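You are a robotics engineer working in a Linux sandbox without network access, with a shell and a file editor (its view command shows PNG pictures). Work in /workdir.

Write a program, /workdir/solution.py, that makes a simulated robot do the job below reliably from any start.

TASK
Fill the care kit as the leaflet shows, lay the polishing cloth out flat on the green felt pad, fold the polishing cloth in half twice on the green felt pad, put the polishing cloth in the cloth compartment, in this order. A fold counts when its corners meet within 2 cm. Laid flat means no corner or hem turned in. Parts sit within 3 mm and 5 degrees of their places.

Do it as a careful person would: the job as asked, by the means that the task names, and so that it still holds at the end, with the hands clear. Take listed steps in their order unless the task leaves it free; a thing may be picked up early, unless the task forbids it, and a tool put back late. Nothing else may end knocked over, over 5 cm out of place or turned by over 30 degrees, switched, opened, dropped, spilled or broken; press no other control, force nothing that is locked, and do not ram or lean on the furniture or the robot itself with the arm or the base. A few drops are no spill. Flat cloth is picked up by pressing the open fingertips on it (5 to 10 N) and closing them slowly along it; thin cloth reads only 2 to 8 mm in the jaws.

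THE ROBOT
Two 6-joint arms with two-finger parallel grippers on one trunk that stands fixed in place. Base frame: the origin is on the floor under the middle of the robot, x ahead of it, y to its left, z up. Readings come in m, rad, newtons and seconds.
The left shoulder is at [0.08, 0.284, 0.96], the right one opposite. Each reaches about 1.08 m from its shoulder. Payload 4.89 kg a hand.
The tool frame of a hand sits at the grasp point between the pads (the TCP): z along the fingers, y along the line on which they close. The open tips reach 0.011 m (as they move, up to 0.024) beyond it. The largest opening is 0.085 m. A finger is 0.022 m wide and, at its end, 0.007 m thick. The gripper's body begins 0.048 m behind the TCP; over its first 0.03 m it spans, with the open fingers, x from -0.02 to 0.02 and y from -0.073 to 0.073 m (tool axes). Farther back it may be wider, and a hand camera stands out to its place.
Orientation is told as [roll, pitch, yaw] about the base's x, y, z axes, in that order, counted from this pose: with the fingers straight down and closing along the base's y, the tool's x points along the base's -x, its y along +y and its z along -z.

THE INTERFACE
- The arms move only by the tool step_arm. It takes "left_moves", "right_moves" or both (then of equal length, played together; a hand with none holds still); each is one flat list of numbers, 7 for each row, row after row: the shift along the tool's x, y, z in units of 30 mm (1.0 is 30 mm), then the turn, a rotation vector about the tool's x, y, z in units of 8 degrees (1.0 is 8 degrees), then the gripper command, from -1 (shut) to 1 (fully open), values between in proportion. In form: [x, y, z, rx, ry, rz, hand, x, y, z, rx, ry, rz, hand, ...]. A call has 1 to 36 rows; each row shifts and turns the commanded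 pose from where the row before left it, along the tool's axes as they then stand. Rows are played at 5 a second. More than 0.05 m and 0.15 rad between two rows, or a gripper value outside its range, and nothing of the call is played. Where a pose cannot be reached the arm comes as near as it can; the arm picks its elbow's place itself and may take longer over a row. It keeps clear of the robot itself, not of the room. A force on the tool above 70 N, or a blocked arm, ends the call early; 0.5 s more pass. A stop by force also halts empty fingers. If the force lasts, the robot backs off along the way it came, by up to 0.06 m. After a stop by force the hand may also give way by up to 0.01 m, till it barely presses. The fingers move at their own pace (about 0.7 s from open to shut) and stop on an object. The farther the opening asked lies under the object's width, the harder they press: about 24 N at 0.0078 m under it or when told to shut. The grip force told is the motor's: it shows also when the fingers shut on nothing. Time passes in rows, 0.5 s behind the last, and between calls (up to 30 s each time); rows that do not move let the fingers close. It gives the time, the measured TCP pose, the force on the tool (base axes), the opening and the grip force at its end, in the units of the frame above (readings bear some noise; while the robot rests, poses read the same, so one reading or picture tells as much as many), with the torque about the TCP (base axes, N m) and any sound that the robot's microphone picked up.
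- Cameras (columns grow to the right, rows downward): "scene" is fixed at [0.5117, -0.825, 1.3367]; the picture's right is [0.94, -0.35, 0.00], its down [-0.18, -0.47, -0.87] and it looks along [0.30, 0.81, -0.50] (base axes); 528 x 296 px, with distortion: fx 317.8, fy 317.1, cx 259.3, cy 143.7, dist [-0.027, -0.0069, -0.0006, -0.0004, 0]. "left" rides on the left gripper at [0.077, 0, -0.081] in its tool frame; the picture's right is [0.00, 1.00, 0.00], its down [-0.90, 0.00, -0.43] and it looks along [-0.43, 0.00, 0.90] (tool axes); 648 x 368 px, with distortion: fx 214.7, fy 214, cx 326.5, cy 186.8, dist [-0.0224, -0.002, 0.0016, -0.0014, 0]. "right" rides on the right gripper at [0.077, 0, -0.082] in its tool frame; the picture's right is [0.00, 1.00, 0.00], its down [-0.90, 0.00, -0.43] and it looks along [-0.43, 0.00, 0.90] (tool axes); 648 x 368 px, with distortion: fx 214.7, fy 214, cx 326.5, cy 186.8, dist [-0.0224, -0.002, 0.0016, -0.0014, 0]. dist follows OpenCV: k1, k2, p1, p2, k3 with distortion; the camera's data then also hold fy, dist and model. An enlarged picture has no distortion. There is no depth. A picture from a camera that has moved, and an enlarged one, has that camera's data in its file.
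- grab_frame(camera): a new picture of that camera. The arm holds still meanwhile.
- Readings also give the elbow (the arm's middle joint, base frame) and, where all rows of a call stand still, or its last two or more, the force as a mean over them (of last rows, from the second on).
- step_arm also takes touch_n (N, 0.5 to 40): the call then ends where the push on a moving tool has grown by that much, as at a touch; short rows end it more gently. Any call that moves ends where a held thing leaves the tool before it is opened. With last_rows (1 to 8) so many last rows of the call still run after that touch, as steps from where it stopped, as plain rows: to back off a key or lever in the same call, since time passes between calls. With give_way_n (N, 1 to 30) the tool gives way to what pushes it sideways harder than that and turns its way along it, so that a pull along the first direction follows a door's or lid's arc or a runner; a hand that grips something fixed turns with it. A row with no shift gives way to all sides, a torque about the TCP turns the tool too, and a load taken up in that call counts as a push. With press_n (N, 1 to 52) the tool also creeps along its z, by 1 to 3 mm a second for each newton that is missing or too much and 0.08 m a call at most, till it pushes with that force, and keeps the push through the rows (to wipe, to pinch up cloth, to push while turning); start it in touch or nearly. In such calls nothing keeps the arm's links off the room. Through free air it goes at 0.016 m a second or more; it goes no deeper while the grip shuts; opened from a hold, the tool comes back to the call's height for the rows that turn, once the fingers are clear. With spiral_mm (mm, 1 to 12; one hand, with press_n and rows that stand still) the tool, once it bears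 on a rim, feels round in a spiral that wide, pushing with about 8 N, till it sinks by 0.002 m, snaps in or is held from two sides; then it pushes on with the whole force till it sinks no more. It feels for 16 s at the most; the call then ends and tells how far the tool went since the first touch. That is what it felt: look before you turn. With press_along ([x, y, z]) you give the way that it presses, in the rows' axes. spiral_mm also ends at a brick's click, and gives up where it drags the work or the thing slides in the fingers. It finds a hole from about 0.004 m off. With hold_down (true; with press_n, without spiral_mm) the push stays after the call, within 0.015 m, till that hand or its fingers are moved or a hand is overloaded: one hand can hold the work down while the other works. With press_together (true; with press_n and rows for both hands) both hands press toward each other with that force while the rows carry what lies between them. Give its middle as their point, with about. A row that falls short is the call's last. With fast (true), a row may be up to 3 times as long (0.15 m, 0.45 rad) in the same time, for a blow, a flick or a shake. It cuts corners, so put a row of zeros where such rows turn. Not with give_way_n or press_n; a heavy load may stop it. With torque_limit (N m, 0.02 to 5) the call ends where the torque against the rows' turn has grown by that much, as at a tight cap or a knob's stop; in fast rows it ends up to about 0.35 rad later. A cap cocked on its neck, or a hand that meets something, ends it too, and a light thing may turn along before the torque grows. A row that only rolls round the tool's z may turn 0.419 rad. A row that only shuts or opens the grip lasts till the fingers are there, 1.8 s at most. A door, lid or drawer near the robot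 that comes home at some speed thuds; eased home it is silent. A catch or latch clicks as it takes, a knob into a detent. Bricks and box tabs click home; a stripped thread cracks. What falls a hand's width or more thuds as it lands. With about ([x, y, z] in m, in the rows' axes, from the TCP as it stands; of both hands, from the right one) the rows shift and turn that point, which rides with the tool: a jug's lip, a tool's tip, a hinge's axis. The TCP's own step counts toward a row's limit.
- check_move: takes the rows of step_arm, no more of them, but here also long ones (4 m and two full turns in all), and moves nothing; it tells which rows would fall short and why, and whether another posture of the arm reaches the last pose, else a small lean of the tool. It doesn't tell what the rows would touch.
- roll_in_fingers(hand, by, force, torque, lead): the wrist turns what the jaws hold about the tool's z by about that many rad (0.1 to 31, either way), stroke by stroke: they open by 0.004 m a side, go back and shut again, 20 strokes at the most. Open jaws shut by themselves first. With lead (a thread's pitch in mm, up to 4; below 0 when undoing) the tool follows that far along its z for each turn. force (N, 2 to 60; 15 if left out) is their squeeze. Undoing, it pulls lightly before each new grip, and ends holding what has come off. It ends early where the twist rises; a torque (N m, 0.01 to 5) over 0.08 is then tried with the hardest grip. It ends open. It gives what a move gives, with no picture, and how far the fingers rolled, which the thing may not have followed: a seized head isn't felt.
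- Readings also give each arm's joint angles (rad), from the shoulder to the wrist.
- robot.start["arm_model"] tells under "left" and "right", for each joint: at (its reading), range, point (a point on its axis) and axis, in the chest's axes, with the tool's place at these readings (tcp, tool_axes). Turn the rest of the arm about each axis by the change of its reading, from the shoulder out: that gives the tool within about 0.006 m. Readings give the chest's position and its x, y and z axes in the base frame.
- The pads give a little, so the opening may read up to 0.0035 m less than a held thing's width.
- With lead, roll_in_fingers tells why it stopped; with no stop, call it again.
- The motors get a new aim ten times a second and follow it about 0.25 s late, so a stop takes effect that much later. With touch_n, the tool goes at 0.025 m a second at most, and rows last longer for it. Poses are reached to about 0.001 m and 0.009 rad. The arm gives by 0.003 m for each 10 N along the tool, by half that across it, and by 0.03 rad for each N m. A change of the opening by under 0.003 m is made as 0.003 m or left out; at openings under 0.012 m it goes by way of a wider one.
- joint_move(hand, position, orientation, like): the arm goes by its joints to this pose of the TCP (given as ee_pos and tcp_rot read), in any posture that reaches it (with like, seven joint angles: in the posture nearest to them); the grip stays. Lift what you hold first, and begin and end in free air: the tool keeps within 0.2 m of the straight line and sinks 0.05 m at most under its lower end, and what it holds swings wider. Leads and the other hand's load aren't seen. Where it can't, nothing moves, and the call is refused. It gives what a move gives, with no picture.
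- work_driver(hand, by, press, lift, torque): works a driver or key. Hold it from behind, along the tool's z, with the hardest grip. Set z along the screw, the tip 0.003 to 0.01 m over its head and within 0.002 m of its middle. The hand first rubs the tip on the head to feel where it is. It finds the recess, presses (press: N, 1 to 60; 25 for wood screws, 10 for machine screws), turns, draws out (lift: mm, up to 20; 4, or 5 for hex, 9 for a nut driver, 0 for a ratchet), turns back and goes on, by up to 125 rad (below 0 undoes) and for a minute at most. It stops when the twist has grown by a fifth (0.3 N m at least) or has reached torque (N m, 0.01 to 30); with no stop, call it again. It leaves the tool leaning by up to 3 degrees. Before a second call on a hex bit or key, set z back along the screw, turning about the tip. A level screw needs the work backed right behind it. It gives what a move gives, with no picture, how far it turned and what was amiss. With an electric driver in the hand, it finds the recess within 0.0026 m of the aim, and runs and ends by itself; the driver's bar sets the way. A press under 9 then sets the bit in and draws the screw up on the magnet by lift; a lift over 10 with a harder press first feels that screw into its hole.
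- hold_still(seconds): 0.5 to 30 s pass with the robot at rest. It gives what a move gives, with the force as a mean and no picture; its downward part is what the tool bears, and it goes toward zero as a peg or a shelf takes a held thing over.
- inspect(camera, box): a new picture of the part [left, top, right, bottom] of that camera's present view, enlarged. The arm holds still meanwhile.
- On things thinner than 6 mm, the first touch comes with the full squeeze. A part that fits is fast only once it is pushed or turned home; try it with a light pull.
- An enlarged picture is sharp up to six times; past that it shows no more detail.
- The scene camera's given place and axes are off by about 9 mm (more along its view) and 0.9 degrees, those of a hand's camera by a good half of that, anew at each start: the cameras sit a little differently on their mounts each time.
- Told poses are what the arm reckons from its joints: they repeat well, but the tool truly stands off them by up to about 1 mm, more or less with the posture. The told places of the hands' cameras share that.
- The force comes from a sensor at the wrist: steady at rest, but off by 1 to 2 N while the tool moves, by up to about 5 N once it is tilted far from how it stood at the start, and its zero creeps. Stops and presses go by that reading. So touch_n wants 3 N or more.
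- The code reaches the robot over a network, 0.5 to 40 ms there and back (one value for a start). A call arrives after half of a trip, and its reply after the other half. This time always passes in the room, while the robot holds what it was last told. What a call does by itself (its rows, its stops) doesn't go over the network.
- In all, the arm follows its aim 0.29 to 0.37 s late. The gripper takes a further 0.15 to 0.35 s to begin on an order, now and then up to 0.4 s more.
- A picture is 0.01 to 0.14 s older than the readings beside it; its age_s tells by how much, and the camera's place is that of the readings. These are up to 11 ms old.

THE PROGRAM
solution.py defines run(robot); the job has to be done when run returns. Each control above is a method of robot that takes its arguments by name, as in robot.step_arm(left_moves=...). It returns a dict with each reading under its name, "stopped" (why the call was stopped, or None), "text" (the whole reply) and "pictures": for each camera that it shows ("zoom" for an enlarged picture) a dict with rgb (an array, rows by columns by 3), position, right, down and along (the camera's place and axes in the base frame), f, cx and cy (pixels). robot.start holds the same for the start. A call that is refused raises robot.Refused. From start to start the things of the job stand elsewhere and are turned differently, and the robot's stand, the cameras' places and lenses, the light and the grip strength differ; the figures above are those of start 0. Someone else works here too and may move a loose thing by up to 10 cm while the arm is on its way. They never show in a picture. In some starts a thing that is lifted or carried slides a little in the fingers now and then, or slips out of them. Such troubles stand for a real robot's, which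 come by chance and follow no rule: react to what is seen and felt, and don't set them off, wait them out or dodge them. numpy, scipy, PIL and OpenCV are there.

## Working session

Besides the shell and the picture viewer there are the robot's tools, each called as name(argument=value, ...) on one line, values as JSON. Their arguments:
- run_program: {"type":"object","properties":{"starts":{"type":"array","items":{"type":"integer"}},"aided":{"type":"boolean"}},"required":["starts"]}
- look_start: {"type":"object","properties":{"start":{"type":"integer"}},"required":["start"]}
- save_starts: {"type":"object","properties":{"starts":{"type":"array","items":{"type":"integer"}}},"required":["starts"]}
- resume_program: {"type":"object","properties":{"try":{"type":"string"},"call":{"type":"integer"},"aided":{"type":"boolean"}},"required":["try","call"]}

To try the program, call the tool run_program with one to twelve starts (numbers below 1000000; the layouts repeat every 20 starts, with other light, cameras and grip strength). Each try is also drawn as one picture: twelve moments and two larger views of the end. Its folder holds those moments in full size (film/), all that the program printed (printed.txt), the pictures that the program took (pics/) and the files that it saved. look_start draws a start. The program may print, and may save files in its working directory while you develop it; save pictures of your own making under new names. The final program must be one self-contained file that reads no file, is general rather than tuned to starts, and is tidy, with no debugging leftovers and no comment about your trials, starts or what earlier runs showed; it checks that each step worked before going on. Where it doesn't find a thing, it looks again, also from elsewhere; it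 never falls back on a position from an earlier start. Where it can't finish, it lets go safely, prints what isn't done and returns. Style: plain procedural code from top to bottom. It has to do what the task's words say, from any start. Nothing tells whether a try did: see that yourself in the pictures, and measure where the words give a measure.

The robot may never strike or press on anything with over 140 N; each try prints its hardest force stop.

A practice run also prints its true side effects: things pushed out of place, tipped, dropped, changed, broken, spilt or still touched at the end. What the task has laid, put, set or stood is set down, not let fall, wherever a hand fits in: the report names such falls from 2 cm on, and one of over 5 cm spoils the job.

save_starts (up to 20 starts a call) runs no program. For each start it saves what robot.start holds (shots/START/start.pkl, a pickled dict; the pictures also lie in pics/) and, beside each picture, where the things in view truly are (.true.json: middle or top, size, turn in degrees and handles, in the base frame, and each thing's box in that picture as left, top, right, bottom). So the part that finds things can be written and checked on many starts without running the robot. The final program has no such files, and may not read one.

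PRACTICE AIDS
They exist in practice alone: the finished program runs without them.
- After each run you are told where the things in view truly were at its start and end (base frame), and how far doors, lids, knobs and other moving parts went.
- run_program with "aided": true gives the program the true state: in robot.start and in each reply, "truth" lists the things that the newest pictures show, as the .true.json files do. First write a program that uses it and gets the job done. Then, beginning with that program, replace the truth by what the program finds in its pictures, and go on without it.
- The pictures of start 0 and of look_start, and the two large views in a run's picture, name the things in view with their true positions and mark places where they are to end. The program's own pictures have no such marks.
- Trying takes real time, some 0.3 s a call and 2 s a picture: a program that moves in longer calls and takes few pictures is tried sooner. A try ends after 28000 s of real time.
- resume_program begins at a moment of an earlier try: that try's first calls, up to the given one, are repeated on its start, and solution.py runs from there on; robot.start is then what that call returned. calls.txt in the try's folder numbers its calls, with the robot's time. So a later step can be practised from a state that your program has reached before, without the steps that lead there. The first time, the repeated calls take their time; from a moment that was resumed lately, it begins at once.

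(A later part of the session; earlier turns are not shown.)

View /workdir/v/a.png

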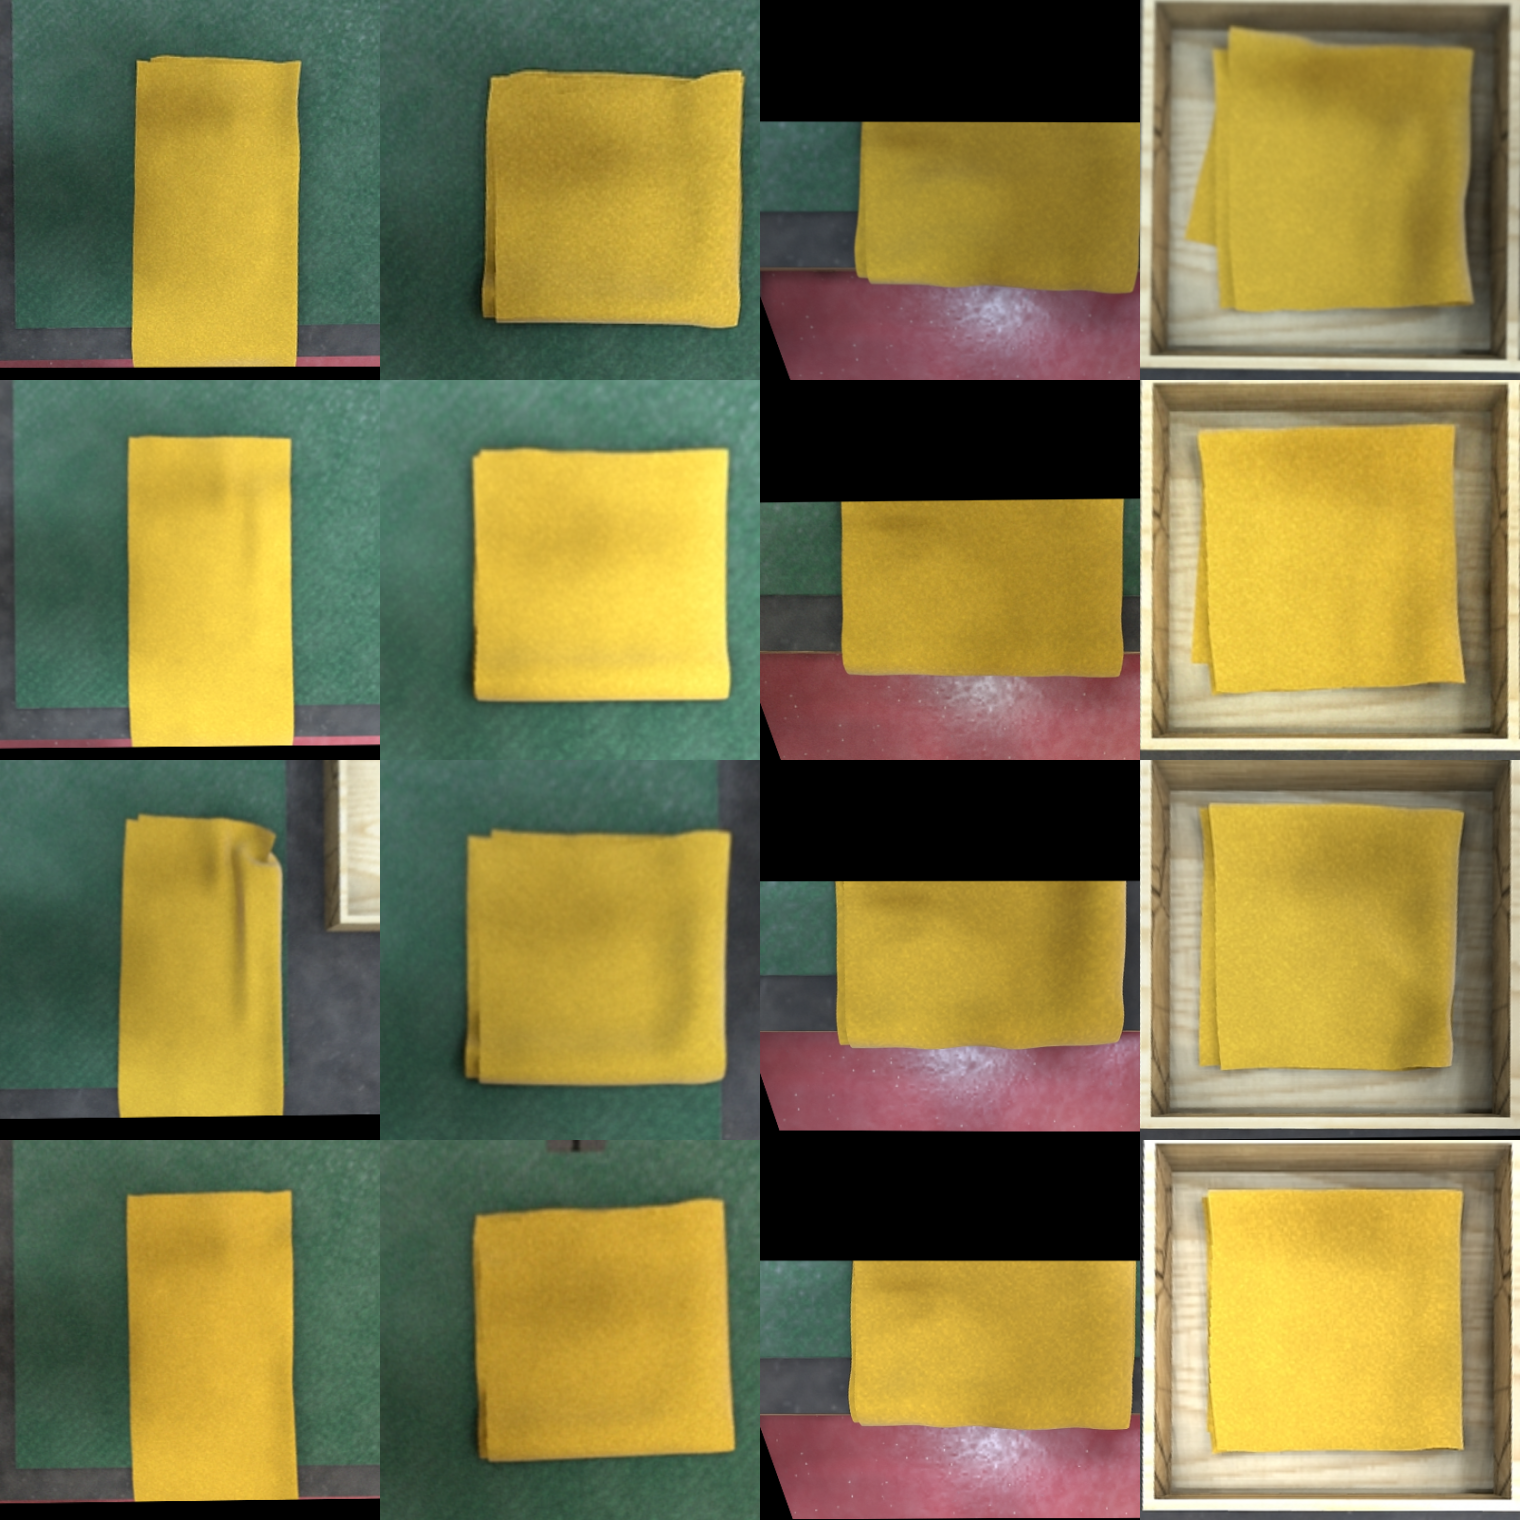

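```bash
cd /workdir && cat dev/x23.tpl; cat dev/st.py; cat dev/mkstate.py; cat dev/r_f1.py | head -30; for s in 437 438 440; do grep -B3 -A8 '= crease' runs/127_start$s/log.txt | cut -c1-150; done; ls runs/127_start438/*.state
```

```text
P = dict(X0=-0.135, pics=True); P.update(PARAMS); globals().update(P)
def st(tag):
    q = here('right'); t = peek(box=(100, 60, 400, 230)); c = np.array(t['own_corners'])[S['order']]
    print(tag, 'hand', r3(q[:3] * 1000, 0), 'corners-hand', np.round((c - q[:3]) * 1000).astype(int).tolist())
    if pics: spy(tag, q[:3] - 0.06 * UP, 0.25)
def lay_in_compartment():
    ahead = heading(wrap(S["tray"][3], np.pi))
    floor, q = placed(S["tray"], COMPARTMENT), here("right")
    def at(x, height, pitch):
        return reachable("right", floor + x * ahead + height * UP, bearing(ahead) - QUARTER, pitch * ahead[:2])
    peel = [pose(q[:3] + (x, 0, z), -QUARTER, (pitch, 0)) for x, z, pitch in ((0, 0.04, 1.0), (0.03, 0.1, 0.7), (0.08, 0.18, 0.5))]
    move("right", *peel, at(*WAY[0]), step=0.02); st('hang')
    for w in WAY[1:]:
        move("right", at(*w), step=0.014); st(str(w))
    q = here("right")
    follow({"right": [q, q, shifted(q, 0.01 * UP + 0.008 * ahead), shifted(q, 0.1 * UP + 0.008 * ahead)]}, 0.015, [0.022] * 4)
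def run(robot):
    resume(robot, STATE)
    print('w', opening('right')); lay_in_compartment(); print(lies_in_compartment(), short())
import sys,glob,pickle,base64,re,os
out={}
for g in sys.argv[1].split():
    g,_,call=g.partition(':')
    for f in glob.glob('runs/'+g):
        tag=os.path.basename(f)[:-6]; d=os.path.dirname(f); log=open(d+'/log.txt').read()
        if call: t=float(re.search(r'#'+call+r' t=([\d.]+) ',log).group(1))
        else: t=float(re.findall(r' t=([\d.]+) ',log[:log.index('STATE '+tag)])[-1])
        s=pickle.load(open(f,'rb')); out[(t,round(float(s['pad'][0]),2),round(float(s['pad'][1]),2))]=base64.b64encode(pickle.dumps(s)).decode()
print('STATE =',out)
print([k for k in out],file=sys.stderr)
# mkstate.py RUN PICNUM CALL tag : a state file from a picture's saved S, valid after that call
import sys,glob,pickle,re
d='runs/'+sys.argv[1]; S=pickle.load(open(glob.glob(f'{d}/{sys.argv[2]}_*.pkl')[0],'rb'))['S']; pickle.dump(S,open(f'{d}/{sys.argv[4]}.state','wb'))
L=open(d+'/log.txt').read().split('\n'); i=max(k for k,l in enumerate(L) if l.startswith(f'#{sys.argv[3]} ')); L.insert(i+1,f'STATE {sys.argv[4]} {sys.argv[3]}'); open(d+'/log.txt','w').write('\n'.join(L))
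fill_kit = lambda: keep('kit')
_follow = follow
def follow(ways, step=0.04, widths=None, **o):
    ok = _follow(ways, step, widths, **o); w = who()
    if len(ways) == 2 and (w.endswith('fold_once') or w.endswith('fold_once/carry') or 'carry' in ''.join(f.name for f in traceback.extract_stack()) or (w.endswith('pinch_middles') or w.endswith('pinch')) and widths is None):
        t = peek(box=(120, 60, 330, 200), tag='f1')
        if t:
            c = np.array(t['own_corners'])[S['order']]; L, R = here('left')[:3], here('right')[:3]
            d = lambda a, b: int(round(np.linalg.norm(a - b) * 1000))
            log('   ! f1', 'z', int((L[2] - pad_top()) * 1000), 'L', d(c[0], L), d(c[3], L), r3((c[0] - c[3]) * 1000, 0), 'R', d(c[1], R), d(c[2], R), r3((c[1] - c[2]) * 1000, 0), [opening(h) for h in HANDS])
        if here('left')[2] - pad_top() < 0.03 and not D.get('f1pics'):
            D['f1pics'] = 1; look('left'); look('right')
    return ok

def _held(name, grasp):
    t = seen(name)
    if t:
        e = (vec(*t['centre']) - held_place(name, grasp)[:3] - height_of(name) / 2 * UP) * 1000
        log('   held', name, r3(e, 1), t.get('yaw'))
        if np.abs(e).max() > 3: log('   ! held', name, r3(e, 1))
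_seat = seat_part
def seat_part(name, grasp, probes):
    _held(name, grasp); D['probes'] = 0; ok = _seat(name, grasp, probes)
    D.setdefault('pr', []).append(D['probes'])
    if not ok: log('   ! seat failed', name)
    return ok
hook('lower_onto', lambda o, *a: D.update(probes=D.get('probes', 0) + 1))
hook('sight_tray', lambda o, *a: S['packed'] and log('   ! sight_tray', r3(o)))
def _kit(o):
    keep('kit'); T = D['truth']; tr = T['care kit tray']; place = vec(*tr['centre'][:2], 0.74, np.radians(tr['yaw'] + 90))
   = slid 0.011 [[0, 10, 1], [9, -3, 0], [-6, 6, 2], 'max', 16]
#404 t=692.6 take_packet/grasp_crease r q=[0.5976, 0.1087, 0.7392, -1.5764, 1.206, -0.0004] F=[-3.8, 0.3, -2.0] w=0.0481  
#405 t=695.5 grasp_crease/work_jaws r q=[0.5885, 0.1079, 0.7424, -1.5696, 1.206, -0.0012] F=[-2.5, 0.6, 2.2] w=0.0037  
   = crease 0.007 0.0037
#406 t=701.8 stow_cloth/lay_in_compartment r q=[0.6948, -0.1965, 0.9229, -1.58, 0.496, -0.0046] F=[-1.8, 1.1, -1.3] w=0.003  
#407 t=704.6 stow_cloth/lay_in_compartment r q=[0.784, -0.1987, 0.8639, -1.5804, 0.398, -0.0069] F=[-1.8, -0.2, -1.1] w=0.003  
#408 t=707.9 stow_cloth/lay_in_compartment r q=[0.9234, -0.1998, 0.7629, -1.583, 0.201, -0.0025] F=[-0.9, 0.4, -0.2] w=0.003  
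#409 t=710.7 stow_cloth/lay_in_compartment r q=[0.9308, -0.1999, 0.8618, -1.583, 0.203, -0.0025] F=[-0.8, 0.1, -0.4] w=0.0218  
#410 t=714.0 view_tray/look_down r q=[0.8755, -0.1998, 0.9295, -0.002, -0.005, 0.0] F=[-0.1, -0.1, -0.5] w=0.0  
#411 PIC 086_look_down right
   tray True [0.8633, -0.2695, 0.7385, -0.0121] [('care kit tray', [0.863, -0.269, 0.757], -91.0)]
   cloth ([[0.795, -0.134, 0.747], [0.795, -0.144, 0.75], [0.836, -0.112, 0.747], [0.799, -0.136, 0.747]], 0.77, 0.28) [4, 9, 10, 44, 47, 52]
   = slid 0.016 [[1, 2, 1], [7, -5, -1], [-2, 2, 3], 'max', 9]
#304 t=553.7 take_packet/grasp_crease r q=[0.5931, 0.112, 0.7393, -1.5747, 1.201, 0.0004] F=[0.3, -1.1, 4.6] w=0.048  
#305 t=556.0 grasp_crease/work_jaws r q=[0.5849, 0.1102, 0.7427, -1.5683, 1.197, -0.0021] F=[1.1, -1.4, 5.9] w=0.0037  
   = crease 0.006999999999999999 0.0037
#306 t=562.4 stow_cloth/lay_in_compartment r q=[0.6911, -0.1953, 0.9249, -1.57, 0.506, -0.0038] F=[0.8, -0.1, 1.1] w=0.0031  
#307 t=565.3 stow_cloth/lay_in_compartment r q=[0.7813, -0.1954, 0.8647, -1.5754, 0.4, 0.0053] F=[0.5, 0.0, 1.8] w=0.0031  
#308 t=568.6 stow_cloth/lay_in_compartment r q=[0.9202, -0.1957, 0.763, -1.5738, 0.197, -0.0026] F=[0.5, -0.5, 1.4] w=0.0031  
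#309 t=571.5 stow_cloth/lay_in_compartment r q=[0.9277, -0.1958, 0.8633, -1.5738, 0.197, -0.0026] F=[0.5, -0.2, 0.8] w=0.0223  
#310 t=574.8 view_tray/look_down r q=[0.8734, -0.1963, 0.9287, 0.005, 0.0, -0.007] F=[0.0, -0.1, 1.0] w=0.0  
#311 PIC 062_look_down right
   tray True [0.8613, -0.2659, 0.7391, -0.0016] [('care kit tray', [0.862, -0.267, 0.757], -90.0)]
   cloth ([[0.789, -0.128, 0.747], [0.792, -0.132, 0.752], [0.808, -0.116, 0.747], [0.795, -0.128, 0.747]], 0.764, 0.27) [6, 7, 7, 18, 22, 23]
   = slid 0.011 [[-5, 14, 1], [7, -2, 0], [-4, 2, 2], 'max', 15]
#326 t=578.9 take_packet/grasp_crease r q=[0.6487, 0.1179, 0.7401, -1.5688, 1.206, 0.0076] F=[1.2, 1.2, 2.2] w=0.048  
#327 t=581.1 grasp_crease/work_jaws r q=[0.6407, 0.1166, 0.7426, -1.5716, 1.203, -0.0036] F=[1.8, 1.9, 2.9] w=0.0043  
   = crease 0.007 0.0043
#328 t=586.4 stow_cloth/lay_in_compartment r q=[0.7442, -0.0953, 0.9253, -1.5697, 0.497, -0.0047] F=[1.2, 1.2, 0.5] w=0.004  
#329 t=589.2 stow_cloth/lay_in_compartment r q=[0.8331, -0.0962, 0.8644, -1.5774, 0.403, -0.0006] F=[0.6, 1.3, 0.8] w=0.004  
#330 t=592.5 stow_cloth/lay_in_compartment r q=[0.9712, -0.096, 0.7633, -1.5744, 0.251, 0.0183] F=[0.5, 1.0, 0.6] w=0.004  
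#331 t=595.9 stow_cloth/lay_in_compartment r q=[0.9791, -0.0958, 0.8624, -1.5744, 0.253, 0.0183] F=[0.1, 1.2, 0.8] w=0.022  
#332 t=598.9 view_tray/look_down r q=[0.9246, -0.0959, 0.9298, 0.0007, 0.1671, 0.0675] F=[0.3, 0.7, 0.3] w=0.0  
#333 PIC 081_look_down right
   tray True [0.9133, -0.1667, 0.7394, -0.0009] [('care kit tray', [0.912, -0.167, 0.757], -90.0)]
   cloth ([[0.845, -0.02, 0.748], [0.843, -0.034, 0.754], [0.857, -0.02, 0.747], [0.849, -0.024, 0.747]], 0.762, 0.27) [6, 9, 12, 14, 15, 21]
runs/127_start438/flat.state
runs/127_start438/kit.state
runs/127_start438/packet.state
runs/127_start438/strip.state
runs/127_start438/survey.state
```

```bash
cd /workdir && wc -l src/*.py && cat src/60_fold.py
```

```text
   47 src/00_head.py
  160 src/10_motion.py
  293 src/20_vision.py
  370 src/30_find.py
  158 src/35_survey.py
  430 src/40_kit.py
  229 src/50_spread.py
  335 src/60_fold.py
   34 src/70_run.py
 2056 total
# ---------------------------------------------------------------- folding the cloth and putting it away

PINCH_WIDTH = 0.041
OVERHANG = 0.023
HEM_PITCH = 1.1
CREASE_PITCH = 1.2
CREASE_BITE = 0.007
TOE_IN = {"left": 0.1, "right": -0.4}


def pinch_pose(hand, spot, yaw, lean):
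    """The pose for a pinch of flat cloth; it leans only in the plane of the pads, as far as reach demands."""
    while True:
        q = pose(spot + 0.011 * abs(np.sin(lean)) * UP + 0.02 * lean * heading(yaw), yaw, lean * heading(yaw)[:2])
        outward = np.sign((spot - S["base"][hand]) @ heading(yaw))
        if stretch(hand, shifted(q, 0.01 * UP)) < LONGEST_STRETCH + 0.005 or abs(lean) > 0.6:
            return q
        lean += 0.03 * outward


def pinch(poses):
    """Press the open fingertips on the flat cloth, shut them slowly and lift it a little.

    Returns whether each hand has a clean ridge of two layers; if not, the cloth is put down again.
    """
    follow({hand: [reachable(hand, q[:3] + 0.07 * UP, q[3], q[4:]), shifted(q, 0.01 * UP)]
            for hand, q in poses.items()}, widths=[PINCH_WIDTH] * 2)
    pressed = {}
    for hand, q in poses.items():
        move(hand, shifted(q, 0.004 * UP), shifted(q, -0.01 * UP), step=0.004, touch_n=3)
        pressed[hand] = shifted(q, (here(hand)[2] - q[2] - 0.0033) * UP)
    follow({hand: [q] * 8 for hand, q in pressed.items()}, widths=[*np.linspace(PINCH_WIDTH, 0, 7), 0])
    follow({hand: [shifted(q, 0.012 * UP), shifted(q, 0.025 * UP), shifted(q, 0.025 * UP)] for hand, q in pressed.items()})
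    if all(S["one layer"] + 0.00015 < opening(hand) < 0.0045 for hand in poses):
        S["two layers"] = min(opening(hand) for hand in poses)
        return True
    follow({hand: [shifted(q, 0.008 * UP)] for hand, q in pressed.items()}, 0.012)
    let_go(list(poses))
    return False


def strip_middle():
    """The y of the folded cloth's middle: on the pad, and where both arms reach it."""
    return np.clip(0.13, S["pad"][1] - 0.075, S["pad"][1] + 0.075)


def far_hem(spots, along):
    """From the left hand as it stands: where the strip's far end is, in line with each of these spots."""
    centre = np.mean(spots, 0)
    points = cloth_points(look("left", centre, 0.2), centre, 0.12, pad_top() + 0.002)
    in_line = [points[np.abs((points - spot) @ leftward(along)) < 0.01] - spot for spot in spots]
    return np.array([spot + along * ((line @ along).max() if len(line) else 0) for spot, line in zip(spots, in_line)])


def pinch_middles(corners, aside):
    """Pinch the middles of the cloth's far and near hems."""
    poses = {}
    for hand, left, right, inward, lean in (("left", corners[0], corners[3], -0.022, 0.0),
                                            ("right", corners[1], corners[2], 0.015, 0.1)):
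        hem = unit(right - left)
        spot = left + (max(apart(left, right) / 2, SIDE / 2 - 0.001) + aside) * hem + inward * leftward(hem)
        poses[hand] = pinch_pose(hand, at_height(spot, pad_top()), bearing(leftward(hem)), lean)
    return pinch(poses)


def fold_once():
    """Lift the pinched cloth so that it hangs double, and lay it down on the pad as a strip.

    The strip is then drawn toward the robot till its end juts out over the table's edge.
    """
    start = {hand: here(hand) for hand in HANDS}
    span, skew = apart(start["left"], start["right"]), bearing(start["left"] - start["right"])
    first = at_height(start["left"] + start["right"], 2 * pad_top()) / 2

    def carry(way, step):
        follow({hand: [reachable(hand, middle + side * span * heading(angle), start[hand][3] + angle - skew,
                                 start[hand][4:]) for middle, angle in way]
                for hand, side in (("left", 0.5), ("right", -0.5))}, step)

    last, left = vec(S["pad"][0] - 0.025, strip_middle() - 0.074, pad_top()), vec(0, 1, 0)
    carry([(first + 0.08 * UP, skew), (first + 0.15 * UP, skew), (last + 0.17 * left + 0.17 * UP, 0)], 0.02)
    carry([(last + behind * left + height * UP, 0)
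           for behind, height in ((0.17, 0.135), (0.14, 0.125), (0.08, 0.08), (0, 0.012))], 0.015)
    last = vec(S["edge"] - 0.003 + span / 2, last[1], pad_top() + 0.012)
    for _ in range(3):
        if not all(holds_cloth(hand) for hand in HANDS):
            break
        carry([(last, 0.025)], 0.012)
        end = far_hem([at_height(here("left"), pad_top()) + (0.02, 0.105, 0)], vec(1, 0, 0))[0]
        lack = OVERHANG - SIDE + end[0] - S["edge"]
        if abs(lack) < 0.003:
            break
        last[0] -= np.clip(lack if lack > 0 else lack - 0.008, -0.03, 0.03)
    held = all(holds_cloth(hand) for hand in HANDS)
    let_go(HANDS)
    return held


def sight_folded(height, size, thickness):
    """The folded cloth's points, its corners, and the way from its near end to its far end."""
    park("right")
    spot = vec(S["pad"][0] - 0.03, strip_middle(), S["table"])
    points = cloth_points(look_down("left", spot, height, size), spot, 0.24, pad_top() + thickness)
    if not len(points):
        return points, np.zeros((4, 3)), vec(1, 0, 0)
    corners = corners_of(points)[0] * (1, 1, 0) + pad_top() * UP
    return points, corners, unit(corners[0] + corners[3] - corners[1] - corners[2])


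def is_neat(points, along, length, width):
    """Whether the cloth fills a rectangle that is no larger than this."""
    sides = (np.ptp(points @ along), np.ptp(points @ leftward(along))) if len(points) else (0, 0)
    return 0.8 * length < sides[0] < length and 0.75 * width < sides[1] < width and area(points) > 0.8 * np.prod(sides)


def hem_pose(hand, tip, along, pitch):
    """A hand's pose on a hem that runs across a direction. It is pitched forward as far as reach demands."""
    while True:
        tilt = Rotation.from_rotvec(-pitch * leftward(along)) * Rotation.from_rotvec(-TOE_IN[hand] * along)
        q = pose_of(tip, tilt.as_matrix() @ tool_axes(pose(tip, bearing(along) - np.sign(TOE_IN[hand]) * QUARTER)))
        if stretch(hand, q) < LONGEST_STRETCH or pitch > 0.7:
            return q
        pitch += 0.02


def follow_hem(way, along, step, widths=None):
    """Move both hands; each entry of the way holds their fingertips' places and their pitch."""
    return follow({hand: [hem_pose(hand, tips[k], along, pitch) for tips, pitch in way]
                   for k, hand in enumerate(HANDS)}, step, widths)


def grasp_hem(near, along):
    """Take the strip's drooping end by its faces; the lower fingers swing it up before the jaws shut."""
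    def jaws(gap, ahead, height):
        lower = near + ahead * along + height * UP
        return lower + gap / 2 * (np.cos(HEM_PITCH) * along + np.sin(HEM_PITCH) * UP), HEM_PITCH

    def work_jaws(stages):
        follow_hem([jaws(*stage) for stage in stages], along, 0.02, [stage[0] for stage in stages])

    aside = np.outer((1, -1), leftward(along))
    way_in = [(near + 0.1 * aside + 0.18 * UP, 0.4), (near + 0.02 * aside - 0.04 * along + 0.08 * UP, 0.9),
              jaws(0.056, -0.045, -0.03), jaws(0.056, -0.02, -0.03), jaws(0.056, 0.005, -0.03)]
    closing = [(0.056, 0.005, -0.024), (0.05, 0.005, -0.018), (0.044, 0.004, -0.012), (0.038, 0.002, -0.006),
               (0.032, 0, -0.001), (0.024, 0, 0.001), (0.016, -0.001, 0.002), (0.008, -0.002, 0.003)] + [(0, 0, 0.006)] * 3
    if follow_hem(way_in, along, 0.035, [0.056] * 5):
        work_jaws(closing)
        if clamped(HANDS, 0.005):
            return True
        work_jaws([(0.032, -0.002, 0.003)] * 3 + closing[3::-1])
    follow_hem(way_in[::-1], along, 0.035, [0.056] * 5)
    return False


def fold_again(corners, along):
    """Turn the end of the strip that juts out over onto its other end.

    The arch is just taut enough for the fold to reach the strip's middle before it closes to a crease.
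    """
    far_left, near_left, near_right, far_right = corners
    near = np.array([near_left - 0.022 * leftward(along), near_right + 0.026 * leftward(along)])
    near -= np.outer(near[:, 0] - S["edge"] + 0.009, along) / along[0]
    far = far_left - np.outer((0.022, 0.022 + apart(*near)), unit(far_left - far_right))
    bite = SIDE - np.linalg.norm(far - near, axis=1)
    if bite.min() < 0.004 or not grasp_hem(near, along):
        return False

    def arch(end, stations):
        follow_hem([(near + share * (end - near) + height * UP, pitch) for share, height, pitch in stations], along, 0.02)

    arch(far - np.outer(bite + 0.02, along),
         ((0.03, 0.045, 0.9), (0.15, 0.08, 0.55), (0.32, 0.104, 0.2), (0.52, 0.115, 0), (0.68, 0.107, -0.15)))
    end = far_hem(far, along) - np.outer(bite + 0.015, along)
    arch(end, ((0.8, 0.085, -0.2), (0.9, 0.054, -0.2), (1, 0.019, 0)))
    held = all(opening(hand) > 0.0007 for hand in HANDS)
    follow_hem([(end + ahead * along + height * UP, 0) for ahead, height in ((0.012, 0.019), (0.03, 0.016), (0.03, 0.046))],
               along, 0.005, [0.03] * 3)
    follow_hem([(end + 0.04 * np.outer((1, -1), leftward(along)) + 0.13 * UP, 0)], along, 0.04)
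    return held


def sweep_corners(corner, along):
    """Pass the shut fingertips low over the place where the cloth's corners meet, to lay down any that stands up."""
    for out in (unit(2 * along + leftward(along)), unit(along + 2 * leftward(along))):
        way = [reachable("left", corner + ahead * out + height * UP, bearing(out) - QUARTER)
               for ahead, height in ((-0.04, 0.04), (-0.04, 0.012), (-0.026, 0.0085), (0.018, 0.0075), (0.026, 0.04))]
        move("left", way[0], step=0.048, width=0)
        move("left", *way[1:], step=0.012)


def fold_cloth(corners):
    """Fold the flat cloth twice. Returns the packet's points and its direction."""
    for aside in (0, -0.003, 0.003, 0):
        if pinch_middles(corners, aside):
            break
        watch_pad()
        corners = smoothed_corners()
        if corners is None:
            raise Stuck("the cloth no longer lies flat")
    else:
        raise Stuck("the cloth could not be pinched")
    fold_once()
    for _ in range(3):
        strip, corners, along = sight_folded(0.26, 0.44, 0.002)
        if not is_neat(strip, along, 0.3, 0.175):
            raise Stuck("the first fold is not neat")
        if fold_again(corners, along):
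            break
    park("right")
    sweep_corners(corners[0], along)
    packet, _, along = sight_folded(0.22, 0.36, 0.005)
    if not is_neat(packet, along, 0.175, 0.175):
        raise Stuck("the second fold is not neat")
    return packet, along


def overhang_at(y):
    """How far the cloth juts out over the table's edge."""
    spot = vec(S["edge"], y, S["table"])
    move("right", pose(spot + (0.065, 0, 0.07)))
    points = cloth_points(look("right", spot, 0.16), spot, 0.08, S["table"] + 0.002, past_edge=0.05)
    return S["edge"] - points[np.abs(points[:, 1] - y) < 0.01][:, 0].min(initial=S["edge"] + 0.08)


def draw_to_edge(way_down, y):
    """Come down on the packet with the open fingertips and draw it along, till they stand over the table's edge."""
    move("right", shifted(way_down[0], 0.08 * UP), shifted(way_down[0], 0.016 * UP), width=0.04)
    move("right", *way_down, step=0.003)
    move("right", here("right"), here("right"), press_n=6)
    move("right", pose(vec(min(S["edge"] + 0.006, here("right")[0]), y, here("right")[2])), step=0.006, press_n=6)
    last = pose(vec(S["edge"] - 0.007, y, here("right")[2] - 0.002))
    move("right", shifted(here("right"), -0.002 * UP), last, step=0.006)
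    move("right", shifted(last, 0.04 * UP), step=0.015)


def slide_to_edge(points, along):
    """Press the packet's last fold flat and draw it by that till it juts out over the table's edge. Returns its y.

    The flat crease ties the top layer to the bottom one, so that the layers do not slide on each other.
    """
    across = leftward(along)
    middle = ((points @ across).max() + (points @ across).min()) / 2
    crease = farthest(points[np.abs(points @ across - middle) < 0.001], -along)
    draw_to_edge([pose(at_height(crease + behind * along, pad_top() + height), bearing(along))
                  for behind, height in ((0.003, 0.0123), (0.013, 0.0063), (0.015, 0.0033))], crease[1])
    return crease[1]


def grasp_crease(y, juts):
    """Take the crease that juts out by its faces. Returns how deep it then lies in the jaws, or 0.

    The lower finger comes up under it as the jaws shut. Jaws that find only the outer layer draw it
    farther out and take a deeper bite.
    """
    def jaws(gap, ahead, height):
        lower = vec(S["edge"] + ahead, y, S["table"] + height)
        return pose(lower + gap / 2 * vec(np.cos(CREASE_PITCH), 0, np.sin(CREASE_PITCH)), -QUARTER, (CREASE_PITCH, 0))

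    def work_jaws(stages, ahead):
        follow({"right": [jaws(gap, ahead, height) for gap, height in stages]}, 0.02, [gap for gap, _ in stages])

    ahead = min(CREASE_BITE - juts, -0.003)
    way_in = [pose(vec(S["edge"] - 0.04, y, S["table"] + 0.09), -QUARTER, (0.8, 0))]
    way_in += [jaws(0.048, ahead - back, -0.022) for back in (0.04, 0.016, 0)]
    closing = [(0.048, -0.022), (0.04, -0.014), (0.032, -0.007), (0.024, -0.002), (0.016, 0), (0.008, 0.001)]
    if move("right", *way_in, step=0.025, width=0.048):
        for drawn_out in (0, 0.015):
            work_jaws(closing[1:] + [(0, 0.003)] * 3, ahead)
            if not clamped(["right"], 0.007):
                break
            if drawn_out or opening("right") > S["two layers"] + 0.00055:
                return juts + ahead + drawn_out
            move("right", jaws(0, ahead - 0.015, 0.003), step=0.005)
            work_jaws(closing[::-1], ahead - 0.015)
            move("right", way_in[-1])
    move("right", *way_in[::-1], step=0.025, width=0.048)
    return 0


def take_packet(points, along):
    """Bring the packet to the table's edge and take it by its crease. Returns how deep that lies in the jaws, or 0."""
    y = slide_to_edge(points, along)
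    for _ in range(4):
        juts = overhang_at(y)
        if juts > CREASE_BITE + 0.002:
            bite = grasp_crease(y, juts)
            if bite:
                return bite
        elif juts > -0.03:
            draw_to_edge([pose(vec(S["edge"] + 0.011 - juts, y, pad_top() + height)) for height in (0.0083, 0.0013)], y)
        else:
            break
    return 0


def lay_in_compartment(bite):
    """Lift the held packet till it hangs, and draw it over the tray's near wall, which keeps its layers together.

    The fingers point the way of the draw, so that the packet meets the wall with its bulging side.
    """
    ahead = heading(wrap(S["tray"][3], np.pi))
    floor, q = placed(S["tray"], COMPARTMENT), here("right")

    def at(x, height, pitch):
        return reachable("right", floor + x * ahead + height * UP, bearing(ahead) - QUARTER, pitch * ahead[:2])

    peel = [pose(q[:3] + (x, 0, z), -QUARTER, (pitch, 0)) for x, z, pitch in ((0, 0.04, 1.0), (0.03, 0.1, 0.7), (0.08, 0.18, 0.5))]
    move("right", *peel, at(-0.17, 0.18, 0.5), step=0.02)
    move("right", at(-0.17, 0.15, 0.5), at(-0.135, 0.138, 0.5), at(-0.08, 0.12, 0.4), step=0.014)
    move("right", at(-0.02, 0.085, 0.3), at(0.037 - bite, 0.045, 0.2), at(0.065 - bite, 0.018, 0.2), step=0.014)
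    q = here("right")
    follow({"right": [q, q, shifted(q, 0.01 * UP + 0.008 * ahead), shifted(q, 0.1 * UP + 0.008 * ahead)]}, 0.015, [0.022] * 4)


def lies_in_compartment():
    pic = view_tray(COMPARTMENT[1])
    floor = placed(S["tray"], COMPARTMENT)
    points = cloth_points(pic, floor, 0.16, floor[2] + 0.008, in_tray=True)
    return area(points) > 0.6 * (SIDE / 2) ** 2 and np.abs((points - floor) @ turn(S["tray"][3]))[:, :2].max() < 0.098


def stow_cloth(packet, along):
    park("left")
    view_tray(COMPARTMENT[1])
    for _ in range(2):
        bite = take_packet(packet, along) if len(packet) else 0
        if bite:
            break
        packet, _, along = sight_folded(0.22, 0.36, 0.005)
        park("left")
    else:
        raise Stuck("the folded cloth could not be taken")
    lay_in_compartment(bite)
    if not lies_in_compartment():
        raise Stuck("the cloth does not lie within its compartment")
```

```bash
cd /workdir && cat src/70_run.py && cat dev/x.sh && cat dev/x23.tpl && cat mk.sh
```

```text
# ---------------------------------------------------------------- the job

def leave():
    """Set down on the pad whatever the hands still hold, and take them clear."""
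    holding = [hand for hand in HANDS if S["grip"][hand] == 0 and opening(hand) > 0.0007]
    if holding:
        start = np.mean([here(hand)[:3] for hand in holding], 0)
        over = placed(S["pad"], vec(-0.06, 0, 0.3))
        follow({hand: [shifted(here(hand), (over[2] - start[2]) * UP), shifted(here(hand), over - start)] for hand in holding})
        follow({hand: [shifted(here(hand), -0.28 * UP)] for hand in holding}, 0.005, touch_n=4)
        let_go(holding, max(opening(hand) for hand in holding) + 0.02)
    for hand in HANDS:
        park(hand)


def run(robot):
    begin(robot)
    to_do = ["fill the care kit", "lay the cloth out flat", "fold the cloth twice", "put the cloth in its compartment"]
    try:
        survey()
        fill_kit()
        to_do.pop(0)
        corners = spread_cloth()
        to_do.pop(0)
        packet, along = fold_cloth(corners)
        to_do.pop(0)
        stow_cloth(packet, along)
        print("The job is done.")
    except (Stuck, robot.Refused) as reason:
        print(f"Stopped, as {reason}. Not done: {'; '.join(to_do)}.")
    if "edge" in S:
        leave()
#!/bin/bash
# x.sh template 'params' state
cd /workdir; python3 -c "
import sys; open('dev/r_x.py','w').write(open('dev/$1.tpl').read().replace('PARAMS', sys.argv[1]))" "$2"; ./mk.sh r_x "$3"

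P = dict(X0=-0.135, pics=True); P.update(PARAMS); globals().update(P)
def st(tag):
    q = here('right'); t = peek(box=(100, 60, 400, 230)); c = np.array(t['own_corners'])[S['order']]
    print(tag, 'hand', r3(q[:3] * 1000, 0), 'corners-hand', np.round((c - q[:3]) * 1000).astype(int).tolist())
    if pics: spy(tag, q[:3] - 0.06 * UP, 0.25)
def lay_in_compartment():
    ahead = heading(wrap(S["tray"][3], np.pi))
    floor, q = placed(S["tray"], COMPARTMENT), here("right")
    def at(x, height, pitch):
        return reachable("right", floor + x * ahead + height * UP, bearing(ahead) - QUARTER, pitch * ahead[:2])
    peel = [pose(q[:3] + (x, 0, z), -QUARTER, (pitch, 0)) for x, z, pitch in ((0, 0.04, 1.0), (0.03, 0.1, 0.7), (0.08, 0.18, 0.5))]
    move("right", *peel, at(*WAY[0]), step=0.02); st('hang')
    for w in WAY[1:]:
        move("right", at(*w), step=0.014); st(str(w))
    q = here("right")
    follow({"right": [q, q, shifted(q, 0.01 * UP + 0.008 * ahead), shifted(q, 0.1 * UP + 0.008 * ahead)]}, 0.015, [0.022] * 4)
def run(robot):
    resume(robot, STATE)
    print('w', opening('right')); lay_in_compartment(); print(lies_in_compartment(), short())
#!/bin/bash
cd /workdir; cat src/*.py dev/dbg.py > solution.py; [ -n "$2" ] && python3 dev/st.py "$2" >> solution.py; cat dev/$1.py >> solution.py; python3 -m py_compile solution.py
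```

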